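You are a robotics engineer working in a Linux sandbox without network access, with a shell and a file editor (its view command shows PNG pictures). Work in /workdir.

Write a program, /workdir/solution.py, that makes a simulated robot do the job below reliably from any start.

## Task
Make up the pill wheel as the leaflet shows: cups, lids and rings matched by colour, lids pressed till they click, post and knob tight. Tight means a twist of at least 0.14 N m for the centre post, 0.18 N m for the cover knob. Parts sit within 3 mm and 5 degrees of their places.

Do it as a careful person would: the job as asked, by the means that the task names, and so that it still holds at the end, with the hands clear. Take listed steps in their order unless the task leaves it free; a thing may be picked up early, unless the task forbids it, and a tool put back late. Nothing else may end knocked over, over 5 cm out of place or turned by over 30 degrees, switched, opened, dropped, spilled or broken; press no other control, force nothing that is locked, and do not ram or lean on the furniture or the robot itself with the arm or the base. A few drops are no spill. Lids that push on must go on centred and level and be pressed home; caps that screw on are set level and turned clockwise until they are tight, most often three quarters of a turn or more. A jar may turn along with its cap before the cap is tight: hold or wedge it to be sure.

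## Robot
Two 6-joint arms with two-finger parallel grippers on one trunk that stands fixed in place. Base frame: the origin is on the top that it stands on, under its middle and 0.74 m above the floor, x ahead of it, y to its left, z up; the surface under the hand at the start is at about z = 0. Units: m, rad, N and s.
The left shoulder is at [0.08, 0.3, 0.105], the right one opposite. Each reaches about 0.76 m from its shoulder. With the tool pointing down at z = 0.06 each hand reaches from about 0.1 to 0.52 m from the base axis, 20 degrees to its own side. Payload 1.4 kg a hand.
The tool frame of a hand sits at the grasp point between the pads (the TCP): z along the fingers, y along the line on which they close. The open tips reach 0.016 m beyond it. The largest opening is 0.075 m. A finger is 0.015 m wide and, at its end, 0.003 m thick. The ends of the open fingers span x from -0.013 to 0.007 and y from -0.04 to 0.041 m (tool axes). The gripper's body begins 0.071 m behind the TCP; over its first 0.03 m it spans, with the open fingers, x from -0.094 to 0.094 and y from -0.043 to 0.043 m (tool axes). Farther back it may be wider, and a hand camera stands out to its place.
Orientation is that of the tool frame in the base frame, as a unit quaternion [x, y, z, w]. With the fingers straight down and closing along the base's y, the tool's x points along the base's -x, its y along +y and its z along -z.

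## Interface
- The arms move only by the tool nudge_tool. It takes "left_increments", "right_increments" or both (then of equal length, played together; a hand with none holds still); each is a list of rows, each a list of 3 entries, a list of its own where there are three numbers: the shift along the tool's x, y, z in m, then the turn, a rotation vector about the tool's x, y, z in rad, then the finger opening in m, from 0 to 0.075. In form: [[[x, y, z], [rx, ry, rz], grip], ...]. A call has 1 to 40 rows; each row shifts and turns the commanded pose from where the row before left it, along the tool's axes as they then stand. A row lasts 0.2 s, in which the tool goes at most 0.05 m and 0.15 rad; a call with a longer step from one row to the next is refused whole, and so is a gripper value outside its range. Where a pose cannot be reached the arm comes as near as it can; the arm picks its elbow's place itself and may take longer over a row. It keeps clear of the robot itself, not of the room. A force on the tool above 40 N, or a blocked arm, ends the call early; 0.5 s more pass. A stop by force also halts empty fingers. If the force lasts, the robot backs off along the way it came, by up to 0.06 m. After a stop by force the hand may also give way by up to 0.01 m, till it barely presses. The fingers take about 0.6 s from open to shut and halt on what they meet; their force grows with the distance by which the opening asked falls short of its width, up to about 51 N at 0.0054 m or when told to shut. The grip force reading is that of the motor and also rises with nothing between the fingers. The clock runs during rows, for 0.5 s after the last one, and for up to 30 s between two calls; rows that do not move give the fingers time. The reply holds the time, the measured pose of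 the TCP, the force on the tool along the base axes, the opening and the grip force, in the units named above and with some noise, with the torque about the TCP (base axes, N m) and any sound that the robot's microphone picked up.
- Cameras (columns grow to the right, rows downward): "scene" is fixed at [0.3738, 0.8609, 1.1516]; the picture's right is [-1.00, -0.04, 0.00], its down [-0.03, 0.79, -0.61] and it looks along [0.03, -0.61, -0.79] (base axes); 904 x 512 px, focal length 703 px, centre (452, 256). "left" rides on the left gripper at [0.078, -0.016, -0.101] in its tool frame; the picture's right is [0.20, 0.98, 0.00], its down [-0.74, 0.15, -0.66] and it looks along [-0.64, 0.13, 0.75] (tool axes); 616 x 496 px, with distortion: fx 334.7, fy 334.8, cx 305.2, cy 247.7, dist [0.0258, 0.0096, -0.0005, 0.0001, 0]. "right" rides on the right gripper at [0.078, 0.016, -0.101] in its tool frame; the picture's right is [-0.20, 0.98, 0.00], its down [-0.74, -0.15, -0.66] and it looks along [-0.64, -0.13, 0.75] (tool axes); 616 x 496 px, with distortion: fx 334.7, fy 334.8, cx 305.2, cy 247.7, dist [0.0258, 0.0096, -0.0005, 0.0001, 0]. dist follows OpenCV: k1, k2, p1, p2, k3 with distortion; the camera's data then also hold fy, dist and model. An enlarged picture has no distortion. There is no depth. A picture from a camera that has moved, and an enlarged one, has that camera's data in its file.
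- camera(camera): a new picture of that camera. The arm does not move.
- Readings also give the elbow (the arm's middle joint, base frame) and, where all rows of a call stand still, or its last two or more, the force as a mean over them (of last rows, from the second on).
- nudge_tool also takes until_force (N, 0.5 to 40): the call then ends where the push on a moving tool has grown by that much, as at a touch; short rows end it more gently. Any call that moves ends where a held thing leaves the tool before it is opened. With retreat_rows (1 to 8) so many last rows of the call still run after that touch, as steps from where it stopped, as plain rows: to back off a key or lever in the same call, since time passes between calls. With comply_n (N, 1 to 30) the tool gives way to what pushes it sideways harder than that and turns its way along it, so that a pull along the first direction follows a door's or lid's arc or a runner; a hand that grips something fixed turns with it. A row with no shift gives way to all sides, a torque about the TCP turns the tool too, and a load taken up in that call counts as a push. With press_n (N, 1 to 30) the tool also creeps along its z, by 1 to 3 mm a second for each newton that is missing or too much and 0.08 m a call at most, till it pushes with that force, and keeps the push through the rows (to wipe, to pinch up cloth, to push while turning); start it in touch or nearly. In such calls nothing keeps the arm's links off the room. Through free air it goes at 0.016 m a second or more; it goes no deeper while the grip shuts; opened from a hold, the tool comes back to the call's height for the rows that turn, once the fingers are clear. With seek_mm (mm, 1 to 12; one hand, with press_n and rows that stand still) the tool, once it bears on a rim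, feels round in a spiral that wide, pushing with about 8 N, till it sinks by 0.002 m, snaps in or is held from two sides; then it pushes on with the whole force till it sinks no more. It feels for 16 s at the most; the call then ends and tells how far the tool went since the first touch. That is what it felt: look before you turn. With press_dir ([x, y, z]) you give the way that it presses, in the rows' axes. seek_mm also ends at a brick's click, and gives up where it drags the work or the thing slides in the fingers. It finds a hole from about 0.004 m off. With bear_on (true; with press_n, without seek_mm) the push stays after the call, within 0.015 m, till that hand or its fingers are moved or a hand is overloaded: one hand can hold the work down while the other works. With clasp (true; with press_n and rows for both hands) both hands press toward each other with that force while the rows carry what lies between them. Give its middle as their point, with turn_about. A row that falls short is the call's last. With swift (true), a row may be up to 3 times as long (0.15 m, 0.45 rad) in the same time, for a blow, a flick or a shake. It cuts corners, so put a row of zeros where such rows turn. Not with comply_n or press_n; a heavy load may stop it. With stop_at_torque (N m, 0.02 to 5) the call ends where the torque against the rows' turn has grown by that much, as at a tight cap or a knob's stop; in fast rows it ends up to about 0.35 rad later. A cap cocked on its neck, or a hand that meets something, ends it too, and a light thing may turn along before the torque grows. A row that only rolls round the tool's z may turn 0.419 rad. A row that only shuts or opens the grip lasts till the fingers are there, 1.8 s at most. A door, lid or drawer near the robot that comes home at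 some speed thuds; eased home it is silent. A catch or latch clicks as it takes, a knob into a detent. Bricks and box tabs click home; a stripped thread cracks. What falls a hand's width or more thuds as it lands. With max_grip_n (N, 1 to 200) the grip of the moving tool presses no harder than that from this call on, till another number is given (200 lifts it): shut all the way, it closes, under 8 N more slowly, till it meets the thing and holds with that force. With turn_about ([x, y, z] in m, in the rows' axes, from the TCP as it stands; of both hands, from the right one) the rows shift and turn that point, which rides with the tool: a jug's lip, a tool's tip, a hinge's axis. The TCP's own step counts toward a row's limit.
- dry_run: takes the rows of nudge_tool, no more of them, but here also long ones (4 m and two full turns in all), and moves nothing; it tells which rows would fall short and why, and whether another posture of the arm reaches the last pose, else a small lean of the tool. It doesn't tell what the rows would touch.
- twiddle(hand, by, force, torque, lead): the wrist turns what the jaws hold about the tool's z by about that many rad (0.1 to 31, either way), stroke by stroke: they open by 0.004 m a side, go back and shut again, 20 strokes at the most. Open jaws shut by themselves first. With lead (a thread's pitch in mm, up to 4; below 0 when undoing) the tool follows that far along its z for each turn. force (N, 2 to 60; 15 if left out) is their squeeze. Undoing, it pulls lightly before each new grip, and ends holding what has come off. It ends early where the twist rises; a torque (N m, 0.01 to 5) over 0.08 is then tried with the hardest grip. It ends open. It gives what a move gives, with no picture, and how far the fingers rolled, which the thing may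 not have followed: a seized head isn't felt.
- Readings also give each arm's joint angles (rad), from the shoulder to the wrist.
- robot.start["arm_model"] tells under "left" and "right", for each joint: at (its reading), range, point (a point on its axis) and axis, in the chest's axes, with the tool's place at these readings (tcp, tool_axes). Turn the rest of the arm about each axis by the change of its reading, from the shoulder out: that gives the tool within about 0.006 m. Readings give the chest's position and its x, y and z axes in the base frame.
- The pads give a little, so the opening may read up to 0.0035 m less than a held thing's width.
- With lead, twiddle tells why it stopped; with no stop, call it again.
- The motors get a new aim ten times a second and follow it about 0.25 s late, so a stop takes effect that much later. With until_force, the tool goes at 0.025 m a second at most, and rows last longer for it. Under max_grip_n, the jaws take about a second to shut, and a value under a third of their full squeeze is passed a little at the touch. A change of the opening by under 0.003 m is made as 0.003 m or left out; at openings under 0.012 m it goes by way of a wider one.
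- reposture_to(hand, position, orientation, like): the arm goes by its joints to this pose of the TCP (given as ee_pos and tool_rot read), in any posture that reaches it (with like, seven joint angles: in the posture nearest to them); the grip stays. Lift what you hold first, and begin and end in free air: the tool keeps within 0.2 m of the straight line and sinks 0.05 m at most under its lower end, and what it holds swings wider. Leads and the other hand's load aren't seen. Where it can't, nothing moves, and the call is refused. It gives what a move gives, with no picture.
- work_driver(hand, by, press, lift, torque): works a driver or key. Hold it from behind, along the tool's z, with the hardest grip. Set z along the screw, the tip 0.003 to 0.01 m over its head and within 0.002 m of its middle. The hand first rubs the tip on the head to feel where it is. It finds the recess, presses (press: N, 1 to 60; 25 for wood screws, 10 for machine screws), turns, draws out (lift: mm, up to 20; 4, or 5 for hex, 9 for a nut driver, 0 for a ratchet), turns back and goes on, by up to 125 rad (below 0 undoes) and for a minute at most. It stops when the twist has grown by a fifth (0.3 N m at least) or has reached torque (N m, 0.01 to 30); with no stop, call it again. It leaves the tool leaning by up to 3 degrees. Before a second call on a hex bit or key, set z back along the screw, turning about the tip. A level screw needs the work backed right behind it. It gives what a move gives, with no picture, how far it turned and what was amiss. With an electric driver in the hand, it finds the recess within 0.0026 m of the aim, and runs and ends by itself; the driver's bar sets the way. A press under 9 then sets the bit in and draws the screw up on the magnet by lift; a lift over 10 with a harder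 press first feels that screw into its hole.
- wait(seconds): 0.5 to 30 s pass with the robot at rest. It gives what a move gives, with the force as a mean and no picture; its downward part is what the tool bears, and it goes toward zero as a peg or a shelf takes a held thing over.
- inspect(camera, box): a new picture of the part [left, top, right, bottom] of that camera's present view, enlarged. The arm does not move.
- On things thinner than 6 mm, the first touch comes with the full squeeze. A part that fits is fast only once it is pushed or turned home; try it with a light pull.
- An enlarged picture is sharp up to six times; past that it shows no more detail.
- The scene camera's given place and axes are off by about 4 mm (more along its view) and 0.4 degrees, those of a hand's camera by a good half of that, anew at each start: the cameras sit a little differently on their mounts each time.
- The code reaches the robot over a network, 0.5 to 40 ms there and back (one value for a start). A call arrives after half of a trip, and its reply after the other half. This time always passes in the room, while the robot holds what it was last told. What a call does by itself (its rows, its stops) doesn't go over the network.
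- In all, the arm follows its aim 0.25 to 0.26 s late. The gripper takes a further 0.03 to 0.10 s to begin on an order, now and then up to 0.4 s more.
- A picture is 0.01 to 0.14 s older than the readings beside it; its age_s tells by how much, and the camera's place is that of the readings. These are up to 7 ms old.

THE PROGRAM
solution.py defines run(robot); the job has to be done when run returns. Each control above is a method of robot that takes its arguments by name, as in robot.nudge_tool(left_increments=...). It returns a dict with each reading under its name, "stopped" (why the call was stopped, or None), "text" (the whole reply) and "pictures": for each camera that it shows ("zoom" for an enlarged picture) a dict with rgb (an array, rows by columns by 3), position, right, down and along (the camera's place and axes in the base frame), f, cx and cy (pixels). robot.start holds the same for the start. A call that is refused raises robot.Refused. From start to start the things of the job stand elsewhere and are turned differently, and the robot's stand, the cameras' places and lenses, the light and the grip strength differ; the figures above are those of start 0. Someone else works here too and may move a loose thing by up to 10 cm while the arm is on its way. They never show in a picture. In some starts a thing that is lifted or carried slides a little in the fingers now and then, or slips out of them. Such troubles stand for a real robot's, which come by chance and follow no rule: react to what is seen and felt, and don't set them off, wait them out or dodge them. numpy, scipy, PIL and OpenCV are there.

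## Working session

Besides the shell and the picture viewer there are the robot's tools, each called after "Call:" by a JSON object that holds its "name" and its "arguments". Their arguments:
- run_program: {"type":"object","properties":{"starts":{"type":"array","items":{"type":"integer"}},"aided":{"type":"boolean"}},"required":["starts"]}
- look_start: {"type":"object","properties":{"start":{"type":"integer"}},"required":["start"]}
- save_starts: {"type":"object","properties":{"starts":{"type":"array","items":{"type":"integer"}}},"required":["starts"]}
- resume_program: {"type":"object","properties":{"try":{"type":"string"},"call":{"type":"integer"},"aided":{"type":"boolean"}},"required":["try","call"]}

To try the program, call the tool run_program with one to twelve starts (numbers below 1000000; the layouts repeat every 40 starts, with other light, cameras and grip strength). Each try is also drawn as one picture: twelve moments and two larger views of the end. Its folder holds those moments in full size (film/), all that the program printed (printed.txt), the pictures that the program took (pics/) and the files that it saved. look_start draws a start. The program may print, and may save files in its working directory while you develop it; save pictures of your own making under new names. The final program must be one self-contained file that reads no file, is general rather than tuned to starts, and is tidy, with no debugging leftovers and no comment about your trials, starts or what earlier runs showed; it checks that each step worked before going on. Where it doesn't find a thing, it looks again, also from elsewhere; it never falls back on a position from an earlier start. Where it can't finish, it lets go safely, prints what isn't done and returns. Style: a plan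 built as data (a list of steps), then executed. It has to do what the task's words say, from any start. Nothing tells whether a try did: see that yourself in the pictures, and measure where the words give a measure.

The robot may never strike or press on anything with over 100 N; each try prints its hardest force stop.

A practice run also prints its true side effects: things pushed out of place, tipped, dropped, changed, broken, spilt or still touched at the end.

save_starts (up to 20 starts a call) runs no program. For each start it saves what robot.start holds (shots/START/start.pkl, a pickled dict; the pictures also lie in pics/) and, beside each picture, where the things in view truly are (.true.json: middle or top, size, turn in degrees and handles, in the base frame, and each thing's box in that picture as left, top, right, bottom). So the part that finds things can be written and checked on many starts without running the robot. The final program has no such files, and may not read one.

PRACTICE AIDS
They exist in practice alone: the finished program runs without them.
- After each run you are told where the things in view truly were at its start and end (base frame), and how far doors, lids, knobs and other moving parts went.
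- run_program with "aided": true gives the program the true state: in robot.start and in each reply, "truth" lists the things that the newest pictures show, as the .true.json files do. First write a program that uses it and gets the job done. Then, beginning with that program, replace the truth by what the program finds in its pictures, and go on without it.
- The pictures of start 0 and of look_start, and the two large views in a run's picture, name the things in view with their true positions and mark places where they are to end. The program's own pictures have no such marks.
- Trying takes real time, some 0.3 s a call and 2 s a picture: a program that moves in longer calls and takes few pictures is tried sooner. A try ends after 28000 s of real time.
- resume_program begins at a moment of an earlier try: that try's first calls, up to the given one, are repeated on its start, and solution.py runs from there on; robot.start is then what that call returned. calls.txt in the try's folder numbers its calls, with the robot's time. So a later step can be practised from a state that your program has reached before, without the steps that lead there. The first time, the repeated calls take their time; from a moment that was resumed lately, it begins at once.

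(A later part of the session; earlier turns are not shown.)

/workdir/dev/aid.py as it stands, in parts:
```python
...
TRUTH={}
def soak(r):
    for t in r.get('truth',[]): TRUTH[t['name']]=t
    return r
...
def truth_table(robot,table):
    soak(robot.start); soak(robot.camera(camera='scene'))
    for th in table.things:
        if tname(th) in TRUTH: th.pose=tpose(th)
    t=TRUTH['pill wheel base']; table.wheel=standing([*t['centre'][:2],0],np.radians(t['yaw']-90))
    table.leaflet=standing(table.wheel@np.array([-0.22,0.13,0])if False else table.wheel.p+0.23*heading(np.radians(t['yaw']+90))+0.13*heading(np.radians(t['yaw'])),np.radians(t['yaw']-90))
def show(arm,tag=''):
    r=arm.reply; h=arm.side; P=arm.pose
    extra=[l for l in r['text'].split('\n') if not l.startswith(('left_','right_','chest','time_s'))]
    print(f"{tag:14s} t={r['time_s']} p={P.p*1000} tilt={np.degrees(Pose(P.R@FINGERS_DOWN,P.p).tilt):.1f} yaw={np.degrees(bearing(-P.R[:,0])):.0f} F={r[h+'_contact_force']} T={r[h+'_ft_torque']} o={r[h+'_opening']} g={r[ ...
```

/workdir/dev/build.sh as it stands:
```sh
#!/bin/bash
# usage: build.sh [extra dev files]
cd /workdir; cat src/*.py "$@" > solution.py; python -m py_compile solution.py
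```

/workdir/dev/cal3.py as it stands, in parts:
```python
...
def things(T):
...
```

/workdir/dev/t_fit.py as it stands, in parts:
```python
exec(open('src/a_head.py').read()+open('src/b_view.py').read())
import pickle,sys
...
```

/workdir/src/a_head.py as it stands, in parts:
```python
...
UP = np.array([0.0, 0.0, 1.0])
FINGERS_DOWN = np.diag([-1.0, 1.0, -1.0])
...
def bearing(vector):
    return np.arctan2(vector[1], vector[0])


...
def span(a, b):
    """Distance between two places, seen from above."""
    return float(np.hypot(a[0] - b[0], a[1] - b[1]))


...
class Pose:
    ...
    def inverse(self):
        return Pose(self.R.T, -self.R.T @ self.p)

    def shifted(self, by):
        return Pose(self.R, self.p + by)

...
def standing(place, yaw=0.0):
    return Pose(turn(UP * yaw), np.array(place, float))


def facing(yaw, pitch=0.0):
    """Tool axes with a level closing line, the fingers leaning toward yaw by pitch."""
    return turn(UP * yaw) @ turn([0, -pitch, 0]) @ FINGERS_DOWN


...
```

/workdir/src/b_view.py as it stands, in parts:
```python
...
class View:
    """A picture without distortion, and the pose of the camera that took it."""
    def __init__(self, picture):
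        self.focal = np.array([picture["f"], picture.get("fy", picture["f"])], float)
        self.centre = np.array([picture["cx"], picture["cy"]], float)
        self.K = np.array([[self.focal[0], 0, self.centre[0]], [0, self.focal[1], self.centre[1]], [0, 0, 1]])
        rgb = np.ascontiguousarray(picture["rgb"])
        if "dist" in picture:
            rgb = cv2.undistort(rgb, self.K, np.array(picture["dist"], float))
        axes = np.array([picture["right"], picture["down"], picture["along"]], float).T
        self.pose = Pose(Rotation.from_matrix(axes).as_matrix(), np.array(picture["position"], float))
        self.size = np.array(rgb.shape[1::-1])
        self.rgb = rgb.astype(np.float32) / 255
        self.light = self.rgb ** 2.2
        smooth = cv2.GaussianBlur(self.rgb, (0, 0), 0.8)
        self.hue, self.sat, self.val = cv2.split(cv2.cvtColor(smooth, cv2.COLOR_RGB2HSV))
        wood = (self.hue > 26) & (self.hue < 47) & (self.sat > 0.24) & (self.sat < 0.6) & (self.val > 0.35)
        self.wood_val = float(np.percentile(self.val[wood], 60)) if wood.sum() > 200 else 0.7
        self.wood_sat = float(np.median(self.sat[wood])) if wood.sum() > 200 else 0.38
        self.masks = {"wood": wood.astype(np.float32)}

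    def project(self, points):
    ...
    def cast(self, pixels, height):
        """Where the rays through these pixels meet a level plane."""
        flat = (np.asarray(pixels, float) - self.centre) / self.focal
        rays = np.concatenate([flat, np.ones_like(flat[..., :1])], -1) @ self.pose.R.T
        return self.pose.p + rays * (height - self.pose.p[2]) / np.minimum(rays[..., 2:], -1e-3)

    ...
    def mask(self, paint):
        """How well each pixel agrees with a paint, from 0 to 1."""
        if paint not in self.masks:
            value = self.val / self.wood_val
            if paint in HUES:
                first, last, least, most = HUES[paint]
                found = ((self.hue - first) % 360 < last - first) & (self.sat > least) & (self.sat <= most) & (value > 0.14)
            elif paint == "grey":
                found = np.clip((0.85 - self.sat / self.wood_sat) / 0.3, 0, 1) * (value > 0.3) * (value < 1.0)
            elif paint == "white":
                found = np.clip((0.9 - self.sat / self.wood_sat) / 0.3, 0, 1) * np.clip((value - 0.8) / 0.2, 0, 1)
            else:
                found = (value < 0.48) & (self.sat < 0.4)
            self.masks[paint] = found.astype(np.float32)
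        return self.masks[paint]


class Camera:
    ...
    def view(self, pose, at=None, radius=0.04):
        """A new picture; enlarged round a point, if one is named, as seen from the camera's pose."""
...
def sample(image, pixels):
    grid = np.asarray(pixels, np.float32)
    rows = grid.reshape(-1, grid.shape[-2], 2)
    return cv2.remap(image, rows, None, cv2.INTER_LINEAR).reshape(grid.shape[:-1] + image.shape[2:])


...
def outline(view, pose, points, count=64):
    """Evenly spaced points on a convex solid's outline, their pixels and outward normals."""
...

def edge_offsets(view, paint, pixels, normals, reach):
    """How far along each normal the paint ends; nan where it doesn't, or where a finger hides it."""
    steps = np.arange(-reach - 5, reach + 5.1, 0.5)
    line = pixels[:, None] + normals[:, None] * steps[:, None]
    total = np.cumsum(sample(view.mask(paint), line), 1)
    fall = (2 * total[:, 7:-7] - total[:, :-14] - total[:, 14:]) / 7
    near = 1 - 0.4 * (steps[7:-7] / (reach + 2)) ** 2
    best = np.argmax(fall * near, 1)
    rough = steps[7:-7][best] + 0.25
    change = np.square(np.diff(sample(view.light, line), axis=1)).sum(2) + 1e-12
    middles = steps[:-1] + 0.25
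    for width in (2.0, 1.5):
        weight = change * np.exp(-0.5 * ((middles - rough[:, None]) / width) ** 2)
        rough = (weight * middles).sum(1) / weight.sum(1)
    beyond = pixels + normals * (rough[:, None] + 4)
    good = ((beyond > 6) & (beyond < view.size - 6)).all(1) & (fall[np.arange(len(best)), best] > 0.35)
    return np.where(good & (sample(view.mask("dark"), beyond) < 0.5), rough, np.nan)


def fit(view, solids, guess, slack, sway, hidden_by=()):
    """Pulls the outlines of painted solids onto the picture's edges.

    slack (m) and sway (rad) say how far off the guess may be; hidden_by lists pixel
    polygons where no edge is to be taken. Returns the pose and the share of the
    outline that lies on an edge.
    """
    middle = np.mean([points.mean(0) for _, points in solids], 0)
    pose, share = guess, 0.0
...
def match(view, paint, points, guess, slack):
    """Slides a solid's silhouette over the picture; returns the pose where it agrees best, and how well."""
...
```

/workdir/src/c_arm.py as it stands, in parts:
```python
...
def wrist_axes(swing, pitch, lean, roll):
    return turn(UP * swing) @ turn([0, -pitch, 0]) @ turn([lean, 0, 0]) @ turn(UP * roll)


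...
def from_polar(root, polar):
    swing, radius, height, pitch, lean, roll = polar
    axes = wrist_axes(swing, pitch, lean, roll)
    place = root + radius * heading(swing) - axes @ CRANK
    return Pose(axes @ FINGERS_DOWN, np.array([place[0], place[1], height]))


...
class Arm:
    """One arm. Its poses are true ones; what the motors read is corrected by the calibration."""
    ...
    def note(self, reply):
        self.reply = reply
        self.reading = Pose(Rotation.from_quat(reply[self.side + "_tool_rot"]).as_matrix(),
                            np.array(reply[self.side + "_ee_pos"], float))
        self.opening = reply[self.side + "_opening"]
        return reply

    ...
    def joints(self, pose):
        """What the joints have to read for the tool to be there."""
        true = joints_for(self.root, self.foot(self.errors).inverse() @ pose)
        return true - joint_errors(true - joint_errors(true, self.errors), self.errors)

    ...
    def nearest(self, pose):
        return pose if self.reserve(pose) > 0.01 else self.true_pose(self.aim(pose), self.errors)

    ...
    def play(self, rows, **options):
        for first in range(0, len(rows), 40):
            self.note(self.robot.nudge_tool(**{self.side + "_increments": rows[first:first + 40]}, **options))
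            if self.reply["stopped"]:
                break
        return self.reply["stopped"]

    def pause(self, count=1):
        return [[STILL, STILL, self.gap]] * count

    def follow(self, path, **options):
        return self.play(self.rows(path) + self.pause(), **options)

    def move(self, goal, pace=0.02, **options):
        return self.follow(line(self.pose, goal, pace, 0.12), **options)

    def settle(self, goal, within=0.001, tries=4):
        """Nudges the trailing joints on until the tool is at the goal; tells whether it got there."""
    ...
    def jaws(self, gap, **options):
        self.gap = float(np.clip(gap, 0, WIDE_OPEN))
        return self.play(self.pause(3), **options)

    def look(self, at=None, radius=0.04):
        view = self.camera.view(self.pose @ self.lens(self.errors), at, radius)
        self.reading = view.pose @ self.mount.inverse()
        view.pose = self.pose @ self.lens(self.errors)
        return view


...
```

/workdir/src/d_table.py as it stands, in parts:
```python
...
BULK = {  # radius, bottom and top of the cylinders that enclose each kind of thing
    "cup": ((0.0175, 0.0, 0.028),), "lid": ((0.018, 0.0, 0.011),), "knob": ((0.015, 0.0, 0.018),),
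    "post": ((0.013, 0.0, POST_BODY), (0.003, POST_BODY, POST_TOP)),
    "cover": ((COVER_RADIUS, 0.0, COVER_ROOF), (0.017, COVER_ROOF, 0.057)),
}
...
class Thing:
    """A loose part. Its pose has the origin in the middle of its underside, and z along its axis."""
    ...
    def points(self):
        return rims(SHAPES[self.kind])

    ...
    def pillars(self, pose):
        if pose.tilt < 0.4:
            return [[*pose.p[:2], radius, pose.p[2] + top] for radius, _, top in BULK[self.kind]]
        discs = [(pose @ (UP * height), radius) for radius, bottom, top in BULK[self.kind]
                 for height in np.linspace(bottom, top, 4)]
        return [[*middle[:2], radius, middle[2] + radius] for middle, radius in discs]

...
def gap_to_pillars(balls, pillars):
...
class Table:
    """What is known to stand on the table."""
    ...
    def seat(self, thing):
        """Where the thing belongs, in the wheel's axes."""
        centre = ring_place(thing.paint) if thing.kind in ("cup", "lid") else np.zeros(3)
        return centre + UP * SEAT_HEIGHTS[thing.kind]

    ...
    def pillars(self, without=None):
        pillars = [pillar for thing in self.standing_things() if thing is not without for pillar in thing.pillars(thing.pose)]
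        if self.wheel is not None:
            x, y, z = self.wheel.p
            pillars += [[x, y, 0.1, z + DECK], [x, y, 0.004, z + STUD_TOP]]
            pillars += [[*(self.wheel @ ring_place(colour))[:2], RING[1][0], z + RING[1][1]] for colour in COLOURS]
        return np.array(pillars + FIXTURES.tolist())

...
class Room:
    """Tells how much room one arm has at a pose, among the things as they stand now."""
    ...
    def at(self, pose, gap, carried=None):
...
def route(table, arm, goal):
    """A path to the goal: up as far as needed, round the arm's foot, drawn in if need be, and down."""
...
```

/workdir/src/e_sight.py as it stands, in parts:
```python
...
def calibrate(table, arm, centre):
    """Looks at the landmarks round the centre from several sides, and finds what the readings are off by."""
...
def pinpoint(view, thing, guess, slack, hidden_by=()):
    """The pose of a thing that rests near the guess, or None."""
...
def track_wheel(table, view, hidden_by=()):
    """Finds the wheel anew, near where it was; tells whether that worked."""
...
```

```bash
cd /workdir; cat > dev/off.py <<'EOF'
import glob,json,sys
exec(''.join(open(f).read() for f in sorted(glob.glob('/workdir/src/*.py'))))
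import pickle
from PIL import Image
np.set_printoptions(precision=2,suppress=True,linewidth=170)
def load(path):
    d=json.load(open(path.replace('.png','.json'))); d['rgb']=np.array(Image.open(path).convert('RGB')); return View(d)
def overlay(v,solids,pose,reach=3,im=None):
    im=(v.rgb*255).astype(np.uint8).copy() if im is None else im
    for paint,pts in solids:
        sp,px,nr=outline(v,pose,pts); off=edge_offsets(v,paint,px,nr,reach)
        for u,n,o in zip(px,nr,off):
            cv2.circle(im,tuple(np.round(u*16).astype(int)),14,(0,0,0) if np.isfinite(o) else (255,0,0),-1,cv2.LINE_AA,4)
            if np.isfinite(o): cv2.circle(im,tuple(np.round((u+n*o)*16).astype(int)),14,(0,255,255),-1,cv2.LINE_AA,4)
    return im
def sheet(ims,cols,path='/workdir/view/a.png',size=None):
    if size: ims=[cv2.resize(i,size,interpolation=cv2.INTER_AREA) for i in ims]
    ims=ims+[np.zeros_like(ims[0])]*(-len(ims)%cols)
    Image.fromarray(np.vstack([np.hstack(ims[i:i+cols]) for i in range(0,len(ims),cols)])).save(path)
EOF
cat > dev/v1.py <<'EOF'
exec(open('dev/off.py').read())
ims=[]
for n,kind,paint in (('033','post','grey'),('042','cup','green'),('045','cup','blue'),('047','cup','purple'),('035','cup','red'),('064','cover','white')):
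    v=load(f'runs/009_start28/pics/{n}_zoom.png'); th=Thing(kind,paint); h=th.points.mean(0)[2]; c=v.cast(v.size/2,h); c[2]=0
    g,sc=match(v,paint,th.points,standing(c),0.02); f,sh=fit(v,[(paint,th.points)],g,0.005,1e-4); print(n,sc,sh,v.wood_val,v.wood_sat)
    ims.append(overlay(v,[(paint,th.points)],f))
sheet(ims,3)
EOF
python dev/v1.py
```

```text
033 0.8073924779891968 0.5625 0.6748741865158081 0.41082799434661865
042 0.8108549118041992 0.703125 0.7265729904174805 0.40749359130859375
045 0.819976270198822 0.625 0.7887138724327087 0.3664873540401459
047 0.6956351399421692 0.40625 0.5314444899559021 0.42287686467170715
035 0.9044337272644043 0.796875 0.6305275559425354 0.39669907093048096
064 0.43884989619255066 0.1875 0.5861251354217529 0.2529609799385071
```

View /workdir/view/a.png

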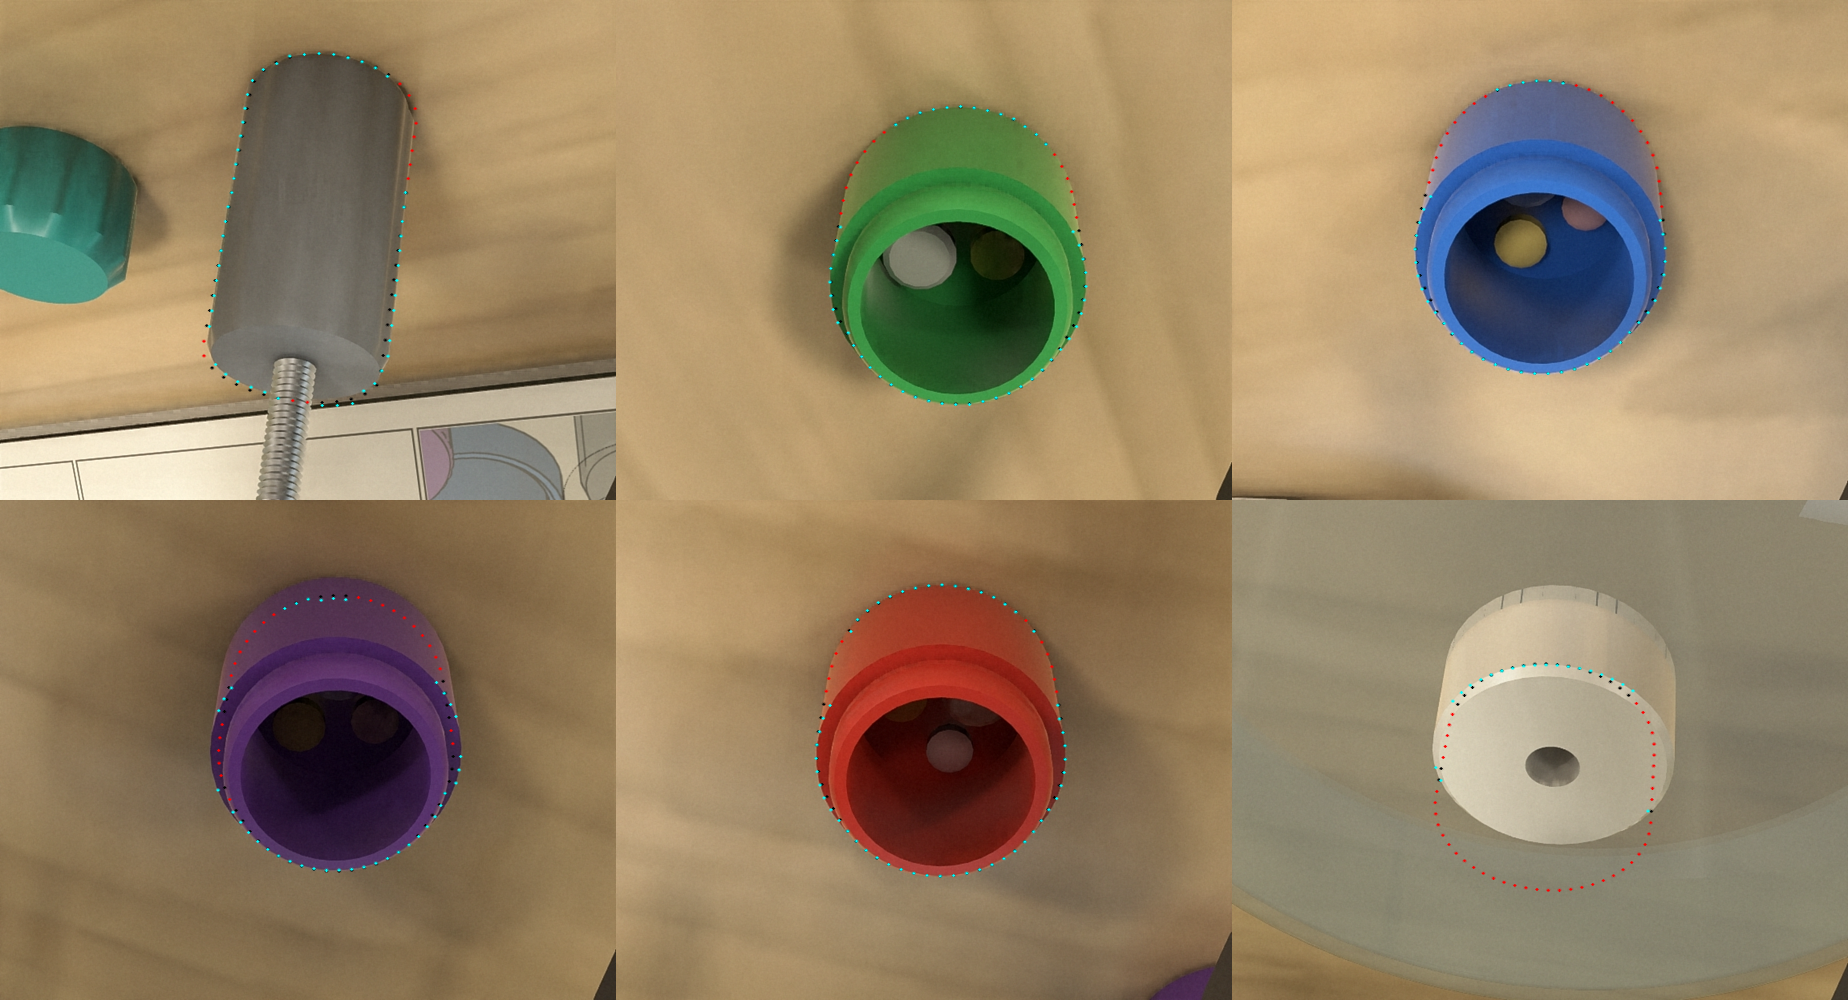

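```bash
cd /workdir; python - <<'EOF'
s=open('src/b_view.py').read()
a=s.index("def edge_offsets("); b=s.index("def fit(")
s=s[:a]+'''def paint_tone(view, paint, pixels):
    """The colour that a paint has within this outline, or None if it isn't there."""
    left, top = np.clip(pixels.min(0), 0, view.size).astype(int)
    right, bottom = np.clip(pixels.max(0) + 1, 0, view.size).astype(int)
    inside = np.zeros((bottom - top, right - left), np.uint8)
    if inside.size:
        cv2.fillConvexPoly(inside, (pixels - [left, top]).astype(np.int32), 1)
    tones = view.tone[top:bottom, left:right][inside * view.mask(paint)[top:bottom, left:right] > 0.5]
    return np.median(tones, axis=0) if len(tones) > 10 else None


def edge_offsets(view, paint, pixels, normals, reach):
    """How far along each normal the paint ends; nan where it doesn't, or where a finger hides it."""
    tone = paint_tone(view, paint, pixels)
    if tone is None:
        return np.full(len(pixels), np.nan)
    steps = np.arange(-reach - 5, reach + 5.1, 0.5)
    line = pixels[:, None] + normals[:, None] * steps[:, None]
    unlike = np.square(sample(view.tone, line) - tone).sum(2)
    total = np.cumsum(1 - np.minimum(unlike / max(np.percentile(unlike[:, -4:].mean(1), 45), 0.01), 1), 1)
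    fall = (2 * total[:, 7:-7] - total[:, :-14] - total[:, 14:]) / 7
    near = 1 - 0.4 * (steps[7:-7] / (reach + 2)) ** 2
    best = np.argmax(fall * near, 1)
    rough = steps[7:-7][best] + 0.25
    change = np.square(np.diff(sample(view.light, line), axis=1)).sum(2) + 1e-12
    middles = steps[:-1] + 0.25
    for width in (2.0, 1.5):
        weight = change * np.exp(-0.5 * ((middles - rough[:, None]) / width) ** 2)
        rough = (weight * middles).sum(1) / weight.sum(1)
    beyond = pixels + normals * (rough[:, None] + 4)
    good = ((beyond > 6) & (beyond < view.size - 6)).all(1) & (fall[np.arange(len(best)), best] > 0.2)
    return np.where(good & (sample(view.mask("dark"), beyond) < 0.5), rough, np.nan)


'''+s[b:]
s=s.replace('''        self.light = self.rgb ** 2.2
''','''        self.light = self.rgb ** 2.2
        self.tone = cv2.transform(np.log(self.rgb + 0.08), np.array([[1, -1, 0], [0, -1, 1], [0.13, 0.13, 0.13]]))
''')
s=s.replace('''                found = np.clip((0.9 - self.sat / self.wood_sat) / 0.3, 0, 1) * np.clip((value - 0.8) / 0.2, 0, 1)
''','''                found = np.clip((value * (1 - self.sat) / (1 - self.wood_sat) - 1.05) / 0.4, 0, 1)
''')
s=s.replace('''        wood = (self.hue > 26) & (self.hue < 47) & (self.sat > 0.24) & (self.sat < 0.6) & (self.val > 0.35)
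        self.wood_val = float(np.percentile(self.val[wood], 60)) if wood.sum() > 200 else 0.7
        self.wood_sat = float(np.median(self.sat[wood])) if wood.sum() > 200 else 0.38
''','''        wood = (self.hue > 26) & (self.hue < 47) & (self.sat > 0.24) & (self.sat < 0.6) & (self.val > 0.35)
        enough = wood.mean() > 0.03
        self.wood_val = float(np.percentile(self.val[wood], 60)) if enough else float(np.median(self.val))
        self.wood_sat = float(np.median(self.sat[wood])) if enough else 0.38
''')
open('src/b_view.py','w').write(s)
EOF
python dev/v1.py
```

```text
033 0.8073924779891968 0.625 0.6748741865158081 0.41082799434661865
042 0.8108549118041992 0.9375 0.7265729904174805 0.40749359130859375
045 0.819976270198822 0.90625 0.7887138724327087 0.3664873540401459
047 0.6956351399421692 0.984375 0.5314444899559021 0.42287686467170715
035 0.9044337272644043 0.984375 0.6305275559425354 0.39669907093048096
064 0.6996869444847107 0.984375 0.5861251354217529 0.2529609799385071
```

View /workdir/view/a.png

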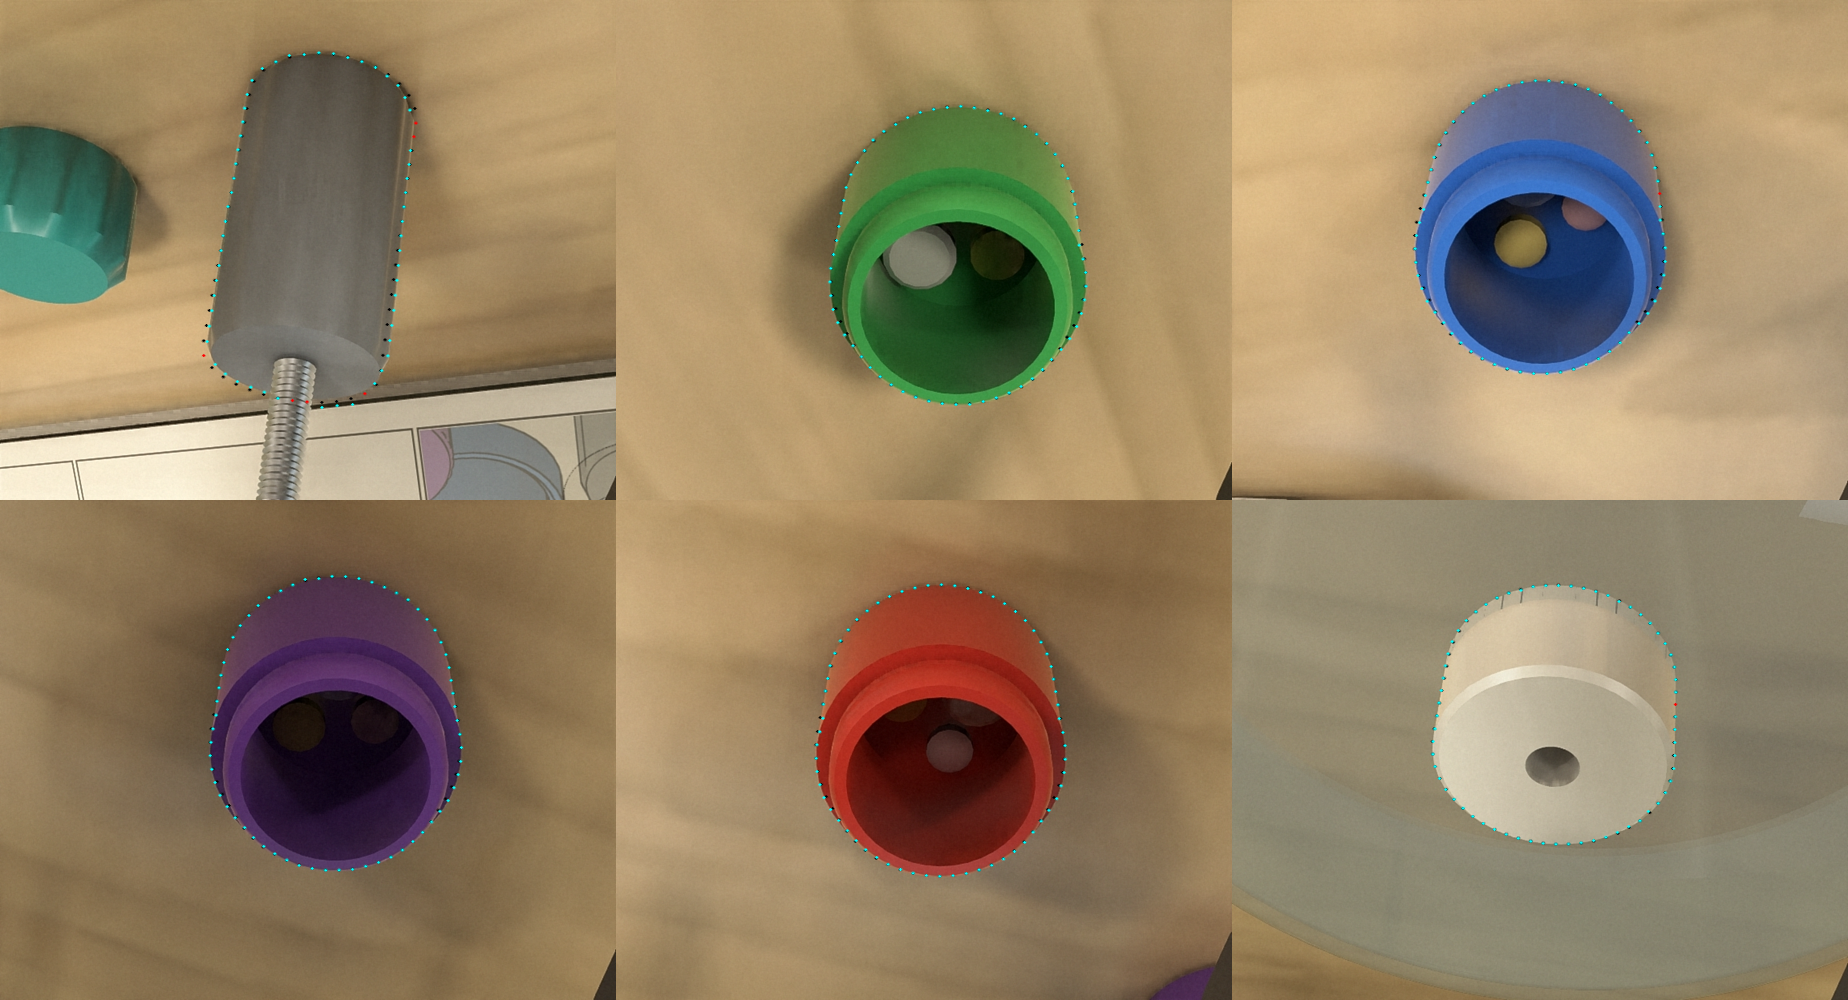

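```bash
cd /workdir; cat > src/f_hands.py <<'EOF'
# ---------------------------------------------------------------- taking and setting down

TIP_HEIGHTS = {"cup": 0.013, "lid": 0.003, "knob": 0.0035, "post": 0.022, "cover": 0.0455}  # over the thing's underside
SQUEEZE = {"cup": 14, "lid": 16, "knob": 22, "post": 25, "cover": 30}
PAD = np.array([0.001, 0.0, 0.010])
FINGER_ENDS = np.array([[0.007, 0.0, 0.016], [-0.005, 0.0, 0.016]])
LEEWAY = 0.007  # between each finger and the thing, on the way down
HOVER = 0.045
ROOMY = 0.014
YAWS = np.radians(np.arange(0, 360, 10))


def grasp_pose(thing, pose, yaw, pitch, higher=0.0):
    """The tool's pose for pinching the thing across its axis."""
    axes = facing(yaw, pitch)
    if pose.tilt < 0.4:
        pinch, tips = pose.p, pose.p[2] + TIP_HEIGHTS[thing.kind] + higher
    else:
        pinch = pose @ (UP * 0.6 * BULK[thing.kind][0][2])
        tips = pinch[2] - 0.008
    place = pinch - axes @ PAD
    return Pose(axes, np.array([place[0], place[1], tips - (FINGER_ENDS @ axes[2]).min()]))


def above(pose, height=HOVER):
    """Up from a grasp; a leaning hand also draws back a little."""
    return pose.shifted(height * (UP - 0.35 * pose.R[:, 2] * [1, 1, 0]))


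def merit(arm, room, pose, gap):
    """How good a pose is to work at; None if it won't do."""
    reserve = arm.reserve(pose)
    if reserve < 0.02:
        return None
    space = min(room.at(pose, gap), room.at(arm.nearest(above(pose, 0.025)), gap) - 0.002)
    if space < 0.003:
        return None
    return min(space, ROOMY) / ROOMY + 0.3 * min(reserve / 0.15, 1) - 0.02 * abs(arm.joints(pose)[5])


def grasps(table, arm, thing, pose, pitches):
    """The ways for this arm to take the thing, best first: merit and (yaw, pitch, higher)."""
    room = Room(table, arm, thing, pose)
    along = bearing(pose.R[:, 2])
    yaws = YAWS if pose.tilt < 0.4 else (along, along + np.pi)
    found = []
    for yaw, pitch in itertools.product(yaws, pitches):
        for higher in (0.0, 0.005) if thing.kind == "cup" and pitch > 0.7 else (0.0,):
            worth = merit(arm, room, grasp_pose(thing, pose, yaw, pitch, higher), thing.width + 2 * LEEWAY)
            if worth is not None:
                found.append((worth - 0.5 * abs(pitch) - 20 * higher, (yaw, pitch, higher)))
    return sorted(found, reverse=True)


def lower_onto(arm, goal, within):
    """Comes down the last stretch in corrected steps."""
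    arm.settle(above(goal, 0.012), 1.5 * within, tries=3)
    arm.move(above(goal, 0.002))
    return arm.settle(goal, within, tries=3)


def take(table, arm, thing, way):
    """Takes the thing and lifts it. Returns False, with the hand empty, if it isn't where it was."""
    arm.gap = thing.width + 2 * LEEWAY
    arm.follow(route(table, arm, arm.nearest(above(grasp_pose(thing, thing.pose, *way)))))
    seen = pinpoint(arm.look(thing.middle, 0.04), thing, thing.pose, 0.018)
    if seen is None:
        return False
    thing.pose = seen
    lower_onto(arm, grasp_pose(thing, seen, *way), 0.0012)
    arm.jaws(0, max_grip_n=SQUEEZE[thing.kind])
    hold = arm.pose.inverse() @ thing.pose
    arm.load, arm.hold = thing, hold.shifted([0, -(hold @ thing.points.mean(0))[1], 0])
    return True


def let_go(arm, leeway=0.005):
    arm.load.pose = arm.pose @ arm.hold
    arm.jaws(arm.load.width + 2 * leeway)
    arm.load = arm.hold = None


EOF
cat >> dev/aid.py <<'EOF'
class Spy:
    def __init__(s,robot): s._r=robot; s.start=robot.start; s.n=0
    def __getattr__(s,name):
        f=getattr(s._r,name)
        def call(**k):
            s.n+=1; return soak(f(**k))
        return call
def pose_out(p): return None if p is None else (p.R.tolist(),p.p.tolist())
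def pose_in(p): return None if p is None else Pose(np.array(p[0]),np.array(p[1]))
def checkpoint(robot,table,tag):
    st=dict(n=robot.n,wheel=pose_out(table.wheel),leaflet=pose_out(table.leaflet),things=[(pose_out(t.pose),t.fitted) for t in table.things],
      arms=[dict(errors=a.errors.tolist(),cal=a.calibrated,gap=float(a.gap),load=None if a.load is None else table.things.index(a.load),hold=pose_out(a.hold),mount=pose_out(a.mount),shift=a.mount_shift.tolist()) for a in table.arms])
    open(f'ck_{tag}.txt','w').write(repr(st)); print('checkpoint',tag,'call',robot.n)
def restore(robot,st):
    robot.start=dict(robot.wait(seconds=0.5)); robot.start['pictures']={n:robot.camera(camera=n)['pictures'][n] for n in('scene','left','right')}
    robot.n+=st['n']
    table=Table([Arm(robot,'left'),Arm(robot,'right')]); table.wheel=pose_in(st['wheel']); table.leaflet=pose_in(st['leaflet'])
    for t,(p,f) in zip(table.things,st['things']): t.pose=pose_in(p); t.fitted=f
    for a,d in zip(table.arms,st['arms']):
        a.errors=np.array(d['errors']); a.calibrated=d['cal']; a.gap=d['gap']; a.load=None if d['load'] is None else table.things[d['load']]; a.hold=pose_in(d['hold']); a.mount=pose_in(d['mount']); a.mount_shift=np.array(d['shift'])
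    return table
def tshow(*names):
    for n in names:
        t=TRUTH.get(n); print('   truth',n,t and (t['centre'],t['yaw'],t['tilt'],t['foot_top_z'],{k:v for k,v in t.items() if k not in('name','centre','size','yaw','tilt','foot_top_z','box')}))
EOF
cat > dev/e6.py <<'EOF'
def seat_pose(table,arm,thing,release=0.005):
    room=Room(table,arm,thing); best=[]
    for yaw in YAWS:
        pose=standing(table.wheel@table.seat(thing),yaw)@arm.hold.inverse()
        w=merit(arm,room,pose,thing.width+2*release)
        if w is not None: best.append((w,yaw))
    return max(best)[1]
def run(robot):
    robot=Spy(robot)
    left,right=Arm(robot,'left'),Arm(robot,'right'); table=Table([left,right]); truth_table(robot,table)
    right.follow(route(table,right,from_polar(right.root,[-0.9,0.2,0.15,0,0,0])))
    left.follow(route(table,left,from_polar(left.root,[1.2,0.2,0.15,0,0,0])))
    truth_table(robot,table)
    calibrate(table,left,table.wheel.p)
    checkpoint(robot,table,'cal')
    th=table.post
    G=grasps(table,left,th,th.pose,(0,0.2,0.4,0.6)); print(G[:3])
    print(take(table,left,th,G[0][1])); show(left,'taken'); print(left.hold.p*1000)
    left.move(above(left.pose)); show(left,'lifted')
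    spot=standing([0.33,0.0,0]); 
    opts=[]
    for x,y in itertools.product(np.arange(0.15,0.45,0.02),np.arange(-0.1,0.55,0.02)):
        if span((x,y),left.root)<0.42 and gap_to_pillars(np.array([[x,y,0,0]]),table.pillars())>0.05:
            for yaw in YAWS[::3]:
                w=merit(left,Room(table,left,th),standing([x,y,0],yaw)@left.hold.inverse(),0.04)
                if w is not None: opts.append((w-span((x,y),th.pose.p),x,y,yaw))
    w,x,y,yaw=max(opts); print('spot',w,x,y,yaw); goal=standing([x,y,0],yaw)@left.hold.inverse()
    left.follow(route(table,left,above(goal,0.03))); left.settle(above(goal,0.005),0.002); show(left,'over')
    left.play(left.pause(6),press_n=2,press_dir=(left.pose.R.T@-UP).tolist()); show(left,'pressed'); print((left.pose@left.hold).p*1000)
    let_go(left); show(left,'let go'); th.pose=standing([*th.pose.p[:2],0]); left.move(above(left.pose,0.06)); show(left,'up')
    G=grasps(table,left,th,th.pose,(0,)); print(G[:2])
    print(take(table,left,th,G[0][1])); show(left,'taken'); print(left.hold.p*1000,th.pose.p*1000); tshow('centre post')
    left.move(above(left.pose)); show(left,'lifted')
    v=left.look((left.pose@left.hold)@th.points.mean(0),0.04); f,sh=fit(v,[(th.paint,th.points)],left.pose@left.hold,0.004,0.02); print('in hand',sh,(left.pose.inverse()@f).p*1000)
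    R=wrist_axes(bearing(table.wheel.p-left.root),0,0,1.75)@FINGERS_DOWN
    def goal(h): return Pose(R,table.wheel@(UP*h)-R@left.hold.p)
    left.follow(route(table,left,goal(0.06))); print(track_wheel(table,left.look()),table.wheel.p*1000); tshow('pill wheel base')
    left.settle(goal(0.035),0.001); print(track_wheel(table,left.look()),table.wheel.p*1000)
    print(left.settle(goal(0.028),0.0006,6)); show(left,'aligned'); left.look(table.wheel@(UP*0.025),0.04); tshow('centre post')
    checkpoint(robot,table,'over')
    left.play(left.pause(10),press_n=4); show(left,'pressed'); print((left.pose@left.hold).p*1000); left.look(table.wheel@(UP*0.025),0.04); tshow('centre post')
    checkpoint(robot,table,'on')
    for k in range(3):
        left.note(robot.twiddle(hand='left',by=6.3,force=20,torque=0.22,lead=1.25)); show(left,'twiddle'); left.look(); tshow('centre post','pill wheel base')
EOF
dev/build.sh dev/aid.py dev/e6.py
```

```text
(no output)
```

Call:
{"name": "run_program", "arguments": {"starts": [28], "aided": true}}

```text
start 28: the program ran to its end; ended at 261 s after 67 calls; force stops 0; side effects: pills base is still touched; picture: runs/010_start28/film.png
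truly, at the start (base frame, m): pill wheel base middle [0.334, 0.147, 0.013], turned -88.0 degrees; red pill cup middle [0.378, 0.312, 0.014], turned -95.0 degrees; orange pill cup middle [0.298, 0.359, 0.014], turned -29.0 degrees; yellow pill cup middle [0.329, 0.439, 0.014], turned -161.0 degrees; green pill cup middle [0.254, 0.597, 0.014], turned -166.0 degrees; blue pill cup middle [0.193, 0.238, 0.014], turned -172.0 degrees; purple pill cup middle [0.433, 0.381, 0.014], turned -87.0 degrees; pink pill cup middle [0.418, 0.468, 0.014], turned 128.0 degrees; clear cover middle [0.571, 0.278, 0.029], turned 166.0 degrees; red cup lid middle [0.361, -0.186, 0.006], turned -77.0 degrees; orange cup lid middle [0.406, -0.116, 0.006], turned 7.0 degrees; yellow cup lid middle [0.282, -0.012, 0.006], turned -110.0 degrees; green cup lid middle [0.404, -0.326, 0.006], turned -55.0 degrees; purple cup lid middle [0.203, -0.008, 0.006], turned -63.0 degrees; pink cup lid middle [0.299, -0.081, 0.006], turned -71.0 degrees; centre post middle [0.483, -0.053, 0.034], turned 18.0 degrees
truly, at the end (base frame, m): pill wheel base middle [0.316, 0.147, 0.013], turned -88.0 degrees; orange pill cup middle [0.298, 0.359, 0.014], turned -29.0 degrees; blue pill cup middle [0.193, 0.238, 0.014], turned -172.0 degrees; pink pill cup middle [0.418, 0.468, 0.014], turned 128.0 degrees; clear cover middle [0.571, 0.278, 0.029], turned 166.0 degrees; red cup lid middle [0.361, -0.186, 0.006], turned -77.0 degrees; orange cup lid middle [0.406, -0.116, 0.006], turned 7.0 degrees; yellow cup lid middle [0.282, -0.012, 0.006], turned -110.0 degrees; green cup lid middle [0.404, -0.326, 0.006], turned -55.0 degrees; blue cup lid middle [0.301, -0.28, 0.006], turned -35.0 degrees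; purple cup lid middle [0.203, -0.008, 0.006], turned -63.0 degrees; pink cup lid middle [0.299, -0.081, 0.006], turned -71.0 degrees; centre post middle [0.316, 0.147, 0.052], turned -74.0 degrees; cover knob middle [0.481, -0.107, 0.009], turned 21.0 degrees; leaflet middle [0.67, -0.086, 0.133], turned -91.0 degrees
oat64(1.198663108480965), (np.float64(5.235987755982989), 0, 0.0))]
True
taken          t=67.9 p=[229.04 -80.43  36.96] tilt=0.2 yaw=-70 F=[-0.5, 2.3, -0.1] T=[-0.01, -0.01, -0.03] o=0.0246 g=22.6  ["left joints allow a turn about the tool's z of: [1.92, -2.094]"]
[ 1.89  0.   39.86] [228.51 -78.77  -2.9 ]
   truth centre post ([0.483, -0.053, 0.034], 18.0, 0, [0.0, 0.068], {})
lifted         t=69.2 p=[229.57 -81.36  85.17] tilt=1.0 yaw=-70 F=[-0.9, 3.9, -1.4] T=[-0.05, -0.02, -0.03] o=0.0246 g=22.4  ["left joints allow a turn about the tool's z of: [1.92, -2.094]"]
in hand 0.40625 [-0.82  0.4  39.53]
True [334.71 147.59   0.13]
   truth pill wheel base ([0.334, 0.147, 0.013], -88.0, 0, [0.0, 0.025], {})
True [334.72 147.02  -0.44]
False
aligned        t=81.3 p=[335.13 147.15  67.49] tilt=0.0 yaw=71 F=[0.8, -0.1, -0.4] T=[-0.01, -0.01, -0.03] o=0.0246 g=22.8  ["left joints allow a turn about the tool's z of: [3.84, -0.349]"]
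   truth centre post ([0.335, 0.146, 0.068], 128.0, 1, [0.034, 0.102], {})
checkpoint over call 59
pressed        t=83.8 p=[334.91 147.41  51.79] tilt=0.5 yaw=71 F=[1.6, 0.0, 5.6] T=[0.12, 0.34, -0.04] o=0.0248 g=22.6  ["left joints allow a turn about the tool's z of: [3.84, -0.349]"]
[334.63 145.67  11.92]
   truth centre post ([0.334, 0.146, 0.053], 128.0, 0, [0.019, 0.087], {})
checkpoint on call 61
twiddle        t=144.4 p=[330.83 142.99  42.08] tilt=0.7 yaw=-155 F=[-0.4, -0.3, 0.2] T=[0.01, 0.02, -0.06] o=0.075 g=0.1  ['fingers rolled: 3.526', 'strokes: 4']
   truth centre post ([0.334, 0.146, 0.052], -73.0, 0, [0.018, 0.086], {})
   truth pill wheel base ([0.334, 0.146, 0.013], -88.0, 0, [0.0, 0.025], {})
twiddle        t=199.8 p=[319.93 141.89  39.23] tilt=3.9 yaw=-155 F=[-0.4, -0.4, -1.1] T=[0.02, -0.16, 0.03] o=0.0644 g=0.0 the force on the tool changed by as much as was asked; the commanded pose is now the measured one ['stopped: the force on the tool changed by as much as was asked; the commanded pose is now the measured one', 'fingers rolled: 0.017', 'strokes: 1']
   truth centre post ([0.327, 0.145, 0.058], -74.0, 4, [0.023, 0.093], {})
   truth pill wheel base ([0.325, 0.146, 0.018], -88.0, 4, [-0.002, 0.039], {})
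twiddle        t=261.4 p=[306.54 145.13  34.98] tilt=7.7 yaw=-155 F=[1.6, 0.6, 2.3] T=[-0.06, 0.11, 0.0] o=0.0744 g=0.0  ['fingers rolled: 0.035', 'strokes: 2']
   truth centre post ([0.316, 0.147, 0.052], -74.0, 0, [0.018, 0.086], {})
   truth pill wheel base ([0.316, 0.147, 0.013], -88.0, 0, [0.0, 0.025], {})
```

```bash
cd /workdir; head -22 runs/010_start28/printed.txt | cut -c1-260; ls runs/010_start28/pics | grep png | tail -12 | tr '\n' ' '; cat > dev/sh.py <<'EOF'
import sys,glob,numpy as np,cv2
from PIL import Image
run=sys.argv[1]; cols=int(sys.argv[2]); ims=[]
for n in sys.argv[3:]:
    f=glob.glob(f'/workdir/runs/{run}*/pics/{int(n):03d}_*.png')[0]; im=cv2.resize(np.array(Image.open(f).convert('RGB')),(616,496),interpolation=cv2.INTER_AREA); cv2.putText(im,n,(8,28),0,0.9,(255,0,0),2); ims.append(im)
ims+=[ims[0]*0]*(-len(ims)%cols)
S=np.vstack([np.hstack(ims[i:i+cols]) for i in range(0,len(ims),cols)])
if S.shape[1]>1500: k=1500/S.shape[1]; S=cv2.resize(S,None,fx=k,fy=k,interpolation=cv2.INTER_AREA)
Image.fromarray(S).save('/workdir/view/a.png')
EOF
python dev/sh.py 010_start28 3 $(ls runs/010_start28/pics | grep png | tail -9 | head -7 | cut -c1-3 | sed 2d)
```

```text
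checkpoint cal call 25
[(np.float64(0.9286163373673748), (np.float64(5.585053606381854), 0.6, 0.0)), (np.float64(0.9254105307990115), (np.float64(5.759586531581287), 0.6, 0.0)), (np.float64(0.9253563926850847), (np.float64(5.410520681182422), 0.6, 0.0))]
True
taken          t=47.7 p=[479.49 -51.28  33.01] tilt=34.4 yaw=-40 F=[-1.7, 1.6, 0.2] T=[0.0, 0.01, 0.0] o=0.0248 g=22.7  ["left joints allow a turn about the tool's z of: [2.094, -2.094]"]
[17.72 -0.01 33.05]
lifted         t=49.0 p=[471.85 -45.5   68.26] tilt=33.4 yaw=-40 F=[-2.4, 3.5, -4.6] T=[-0.1, -0.12, -0.04] o=0.0248 g=22.5  ["left joints allow a turn about the tool's z of: [2.094, -2.094]"]
spot 1.0446356344749965 0.22999999999999995 -0.08 5.759586531581287
over           t=54.4 p=[227.62 -74.89  42.55] tilt=34.6 yaw=-70 F=[-1.1, -0.9, 0.9] T=[0.07, 0.01, 0.01] o=0.0248 g=22.5  ["left joints allow a turn about the tool's z of: [1.92, -2.094]"]
pressed        t=56.1 p=[228.17 -76.38  34.1 ] tilt=35.1 yaw=-70 F=[-0.7, 0.1, 1.3] T=[0.07, 0.04, 0.06] o=0.0248 g=22.5  ["left joints allow a turn about the tool's z of: [1.92, -2.094]"]
[229.69 -80.6   -3.13]
let go         t=57.4 p=[228.58 -76.08  33.59] tilt=35.0 yaw=-70 F=[-0.9, 1.5, 0.2] T=[0.0, -0.01, 0.03] o=0.0358 g=0.0  ["left joints allow a turn about the tool's z of: [1.92, -2.094]"]
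up             t=58.9 p=[224.08 -64.29  85.13] tilt=34.3 yaw=-69 F=[-0.3, 0.5, -2.0] T=[-0.05, -0.02, 0.02] o=0.0358 g=0.2  ["left joints allow a turn about the tool's z of: [1.92, -2.094]"]
[(np.float64(1.1989597858327818), (np.float64(5.061454830783556), 0, 0.0)), (np.float64(1.198663108480965), (np.float64(5.235987755982989), 0, 0.0))]
True
taken          t=67.9 p=[229.04 -80.43  36.96] tilt=0.2 yaw=-70 F=[-0.5, 2.3, -0.1] T=[-0.01, -0.01, -0.03] o=0.0246 g=22.6  ["left joints allow a turn about the tool's z of: [1.92, -2.094]"]
[ 1.89  0.   39.86] [228.51 -78.77  -2.9 ]
   truth centre post ([0.483, -0.053, 0.034], 18.0, 0, [0.0, 0.068], {})
lifted         t=69.2 p=[229.57 -81.36  85.17] tilt=1.0 yaw=-70 F=[-0.9, 3.9, -1.4] T=[-0.05, -0.02, -0.03] o=0.0246 g=22.4  ["left joints allow a turn about the tool's z of: [1.92, -2.094]"]
in hand 0.40625 [-0.82  0.4  39.53]
True [334.71 147.59   0.13]
   truth pill wheel base ([0.334, 0.147, 0.013], -88.0, 0, [0.0, 0.025], {})
True [334.72 147.02  -0.44]
028_left.png 030_left.png 033_zoom.png 048_zoom.png 057_zoom.png 060_left.png 063_left.png 071_zoom.png 073_zoom.png 076_left.png 079_left.png 082_left.png 
```

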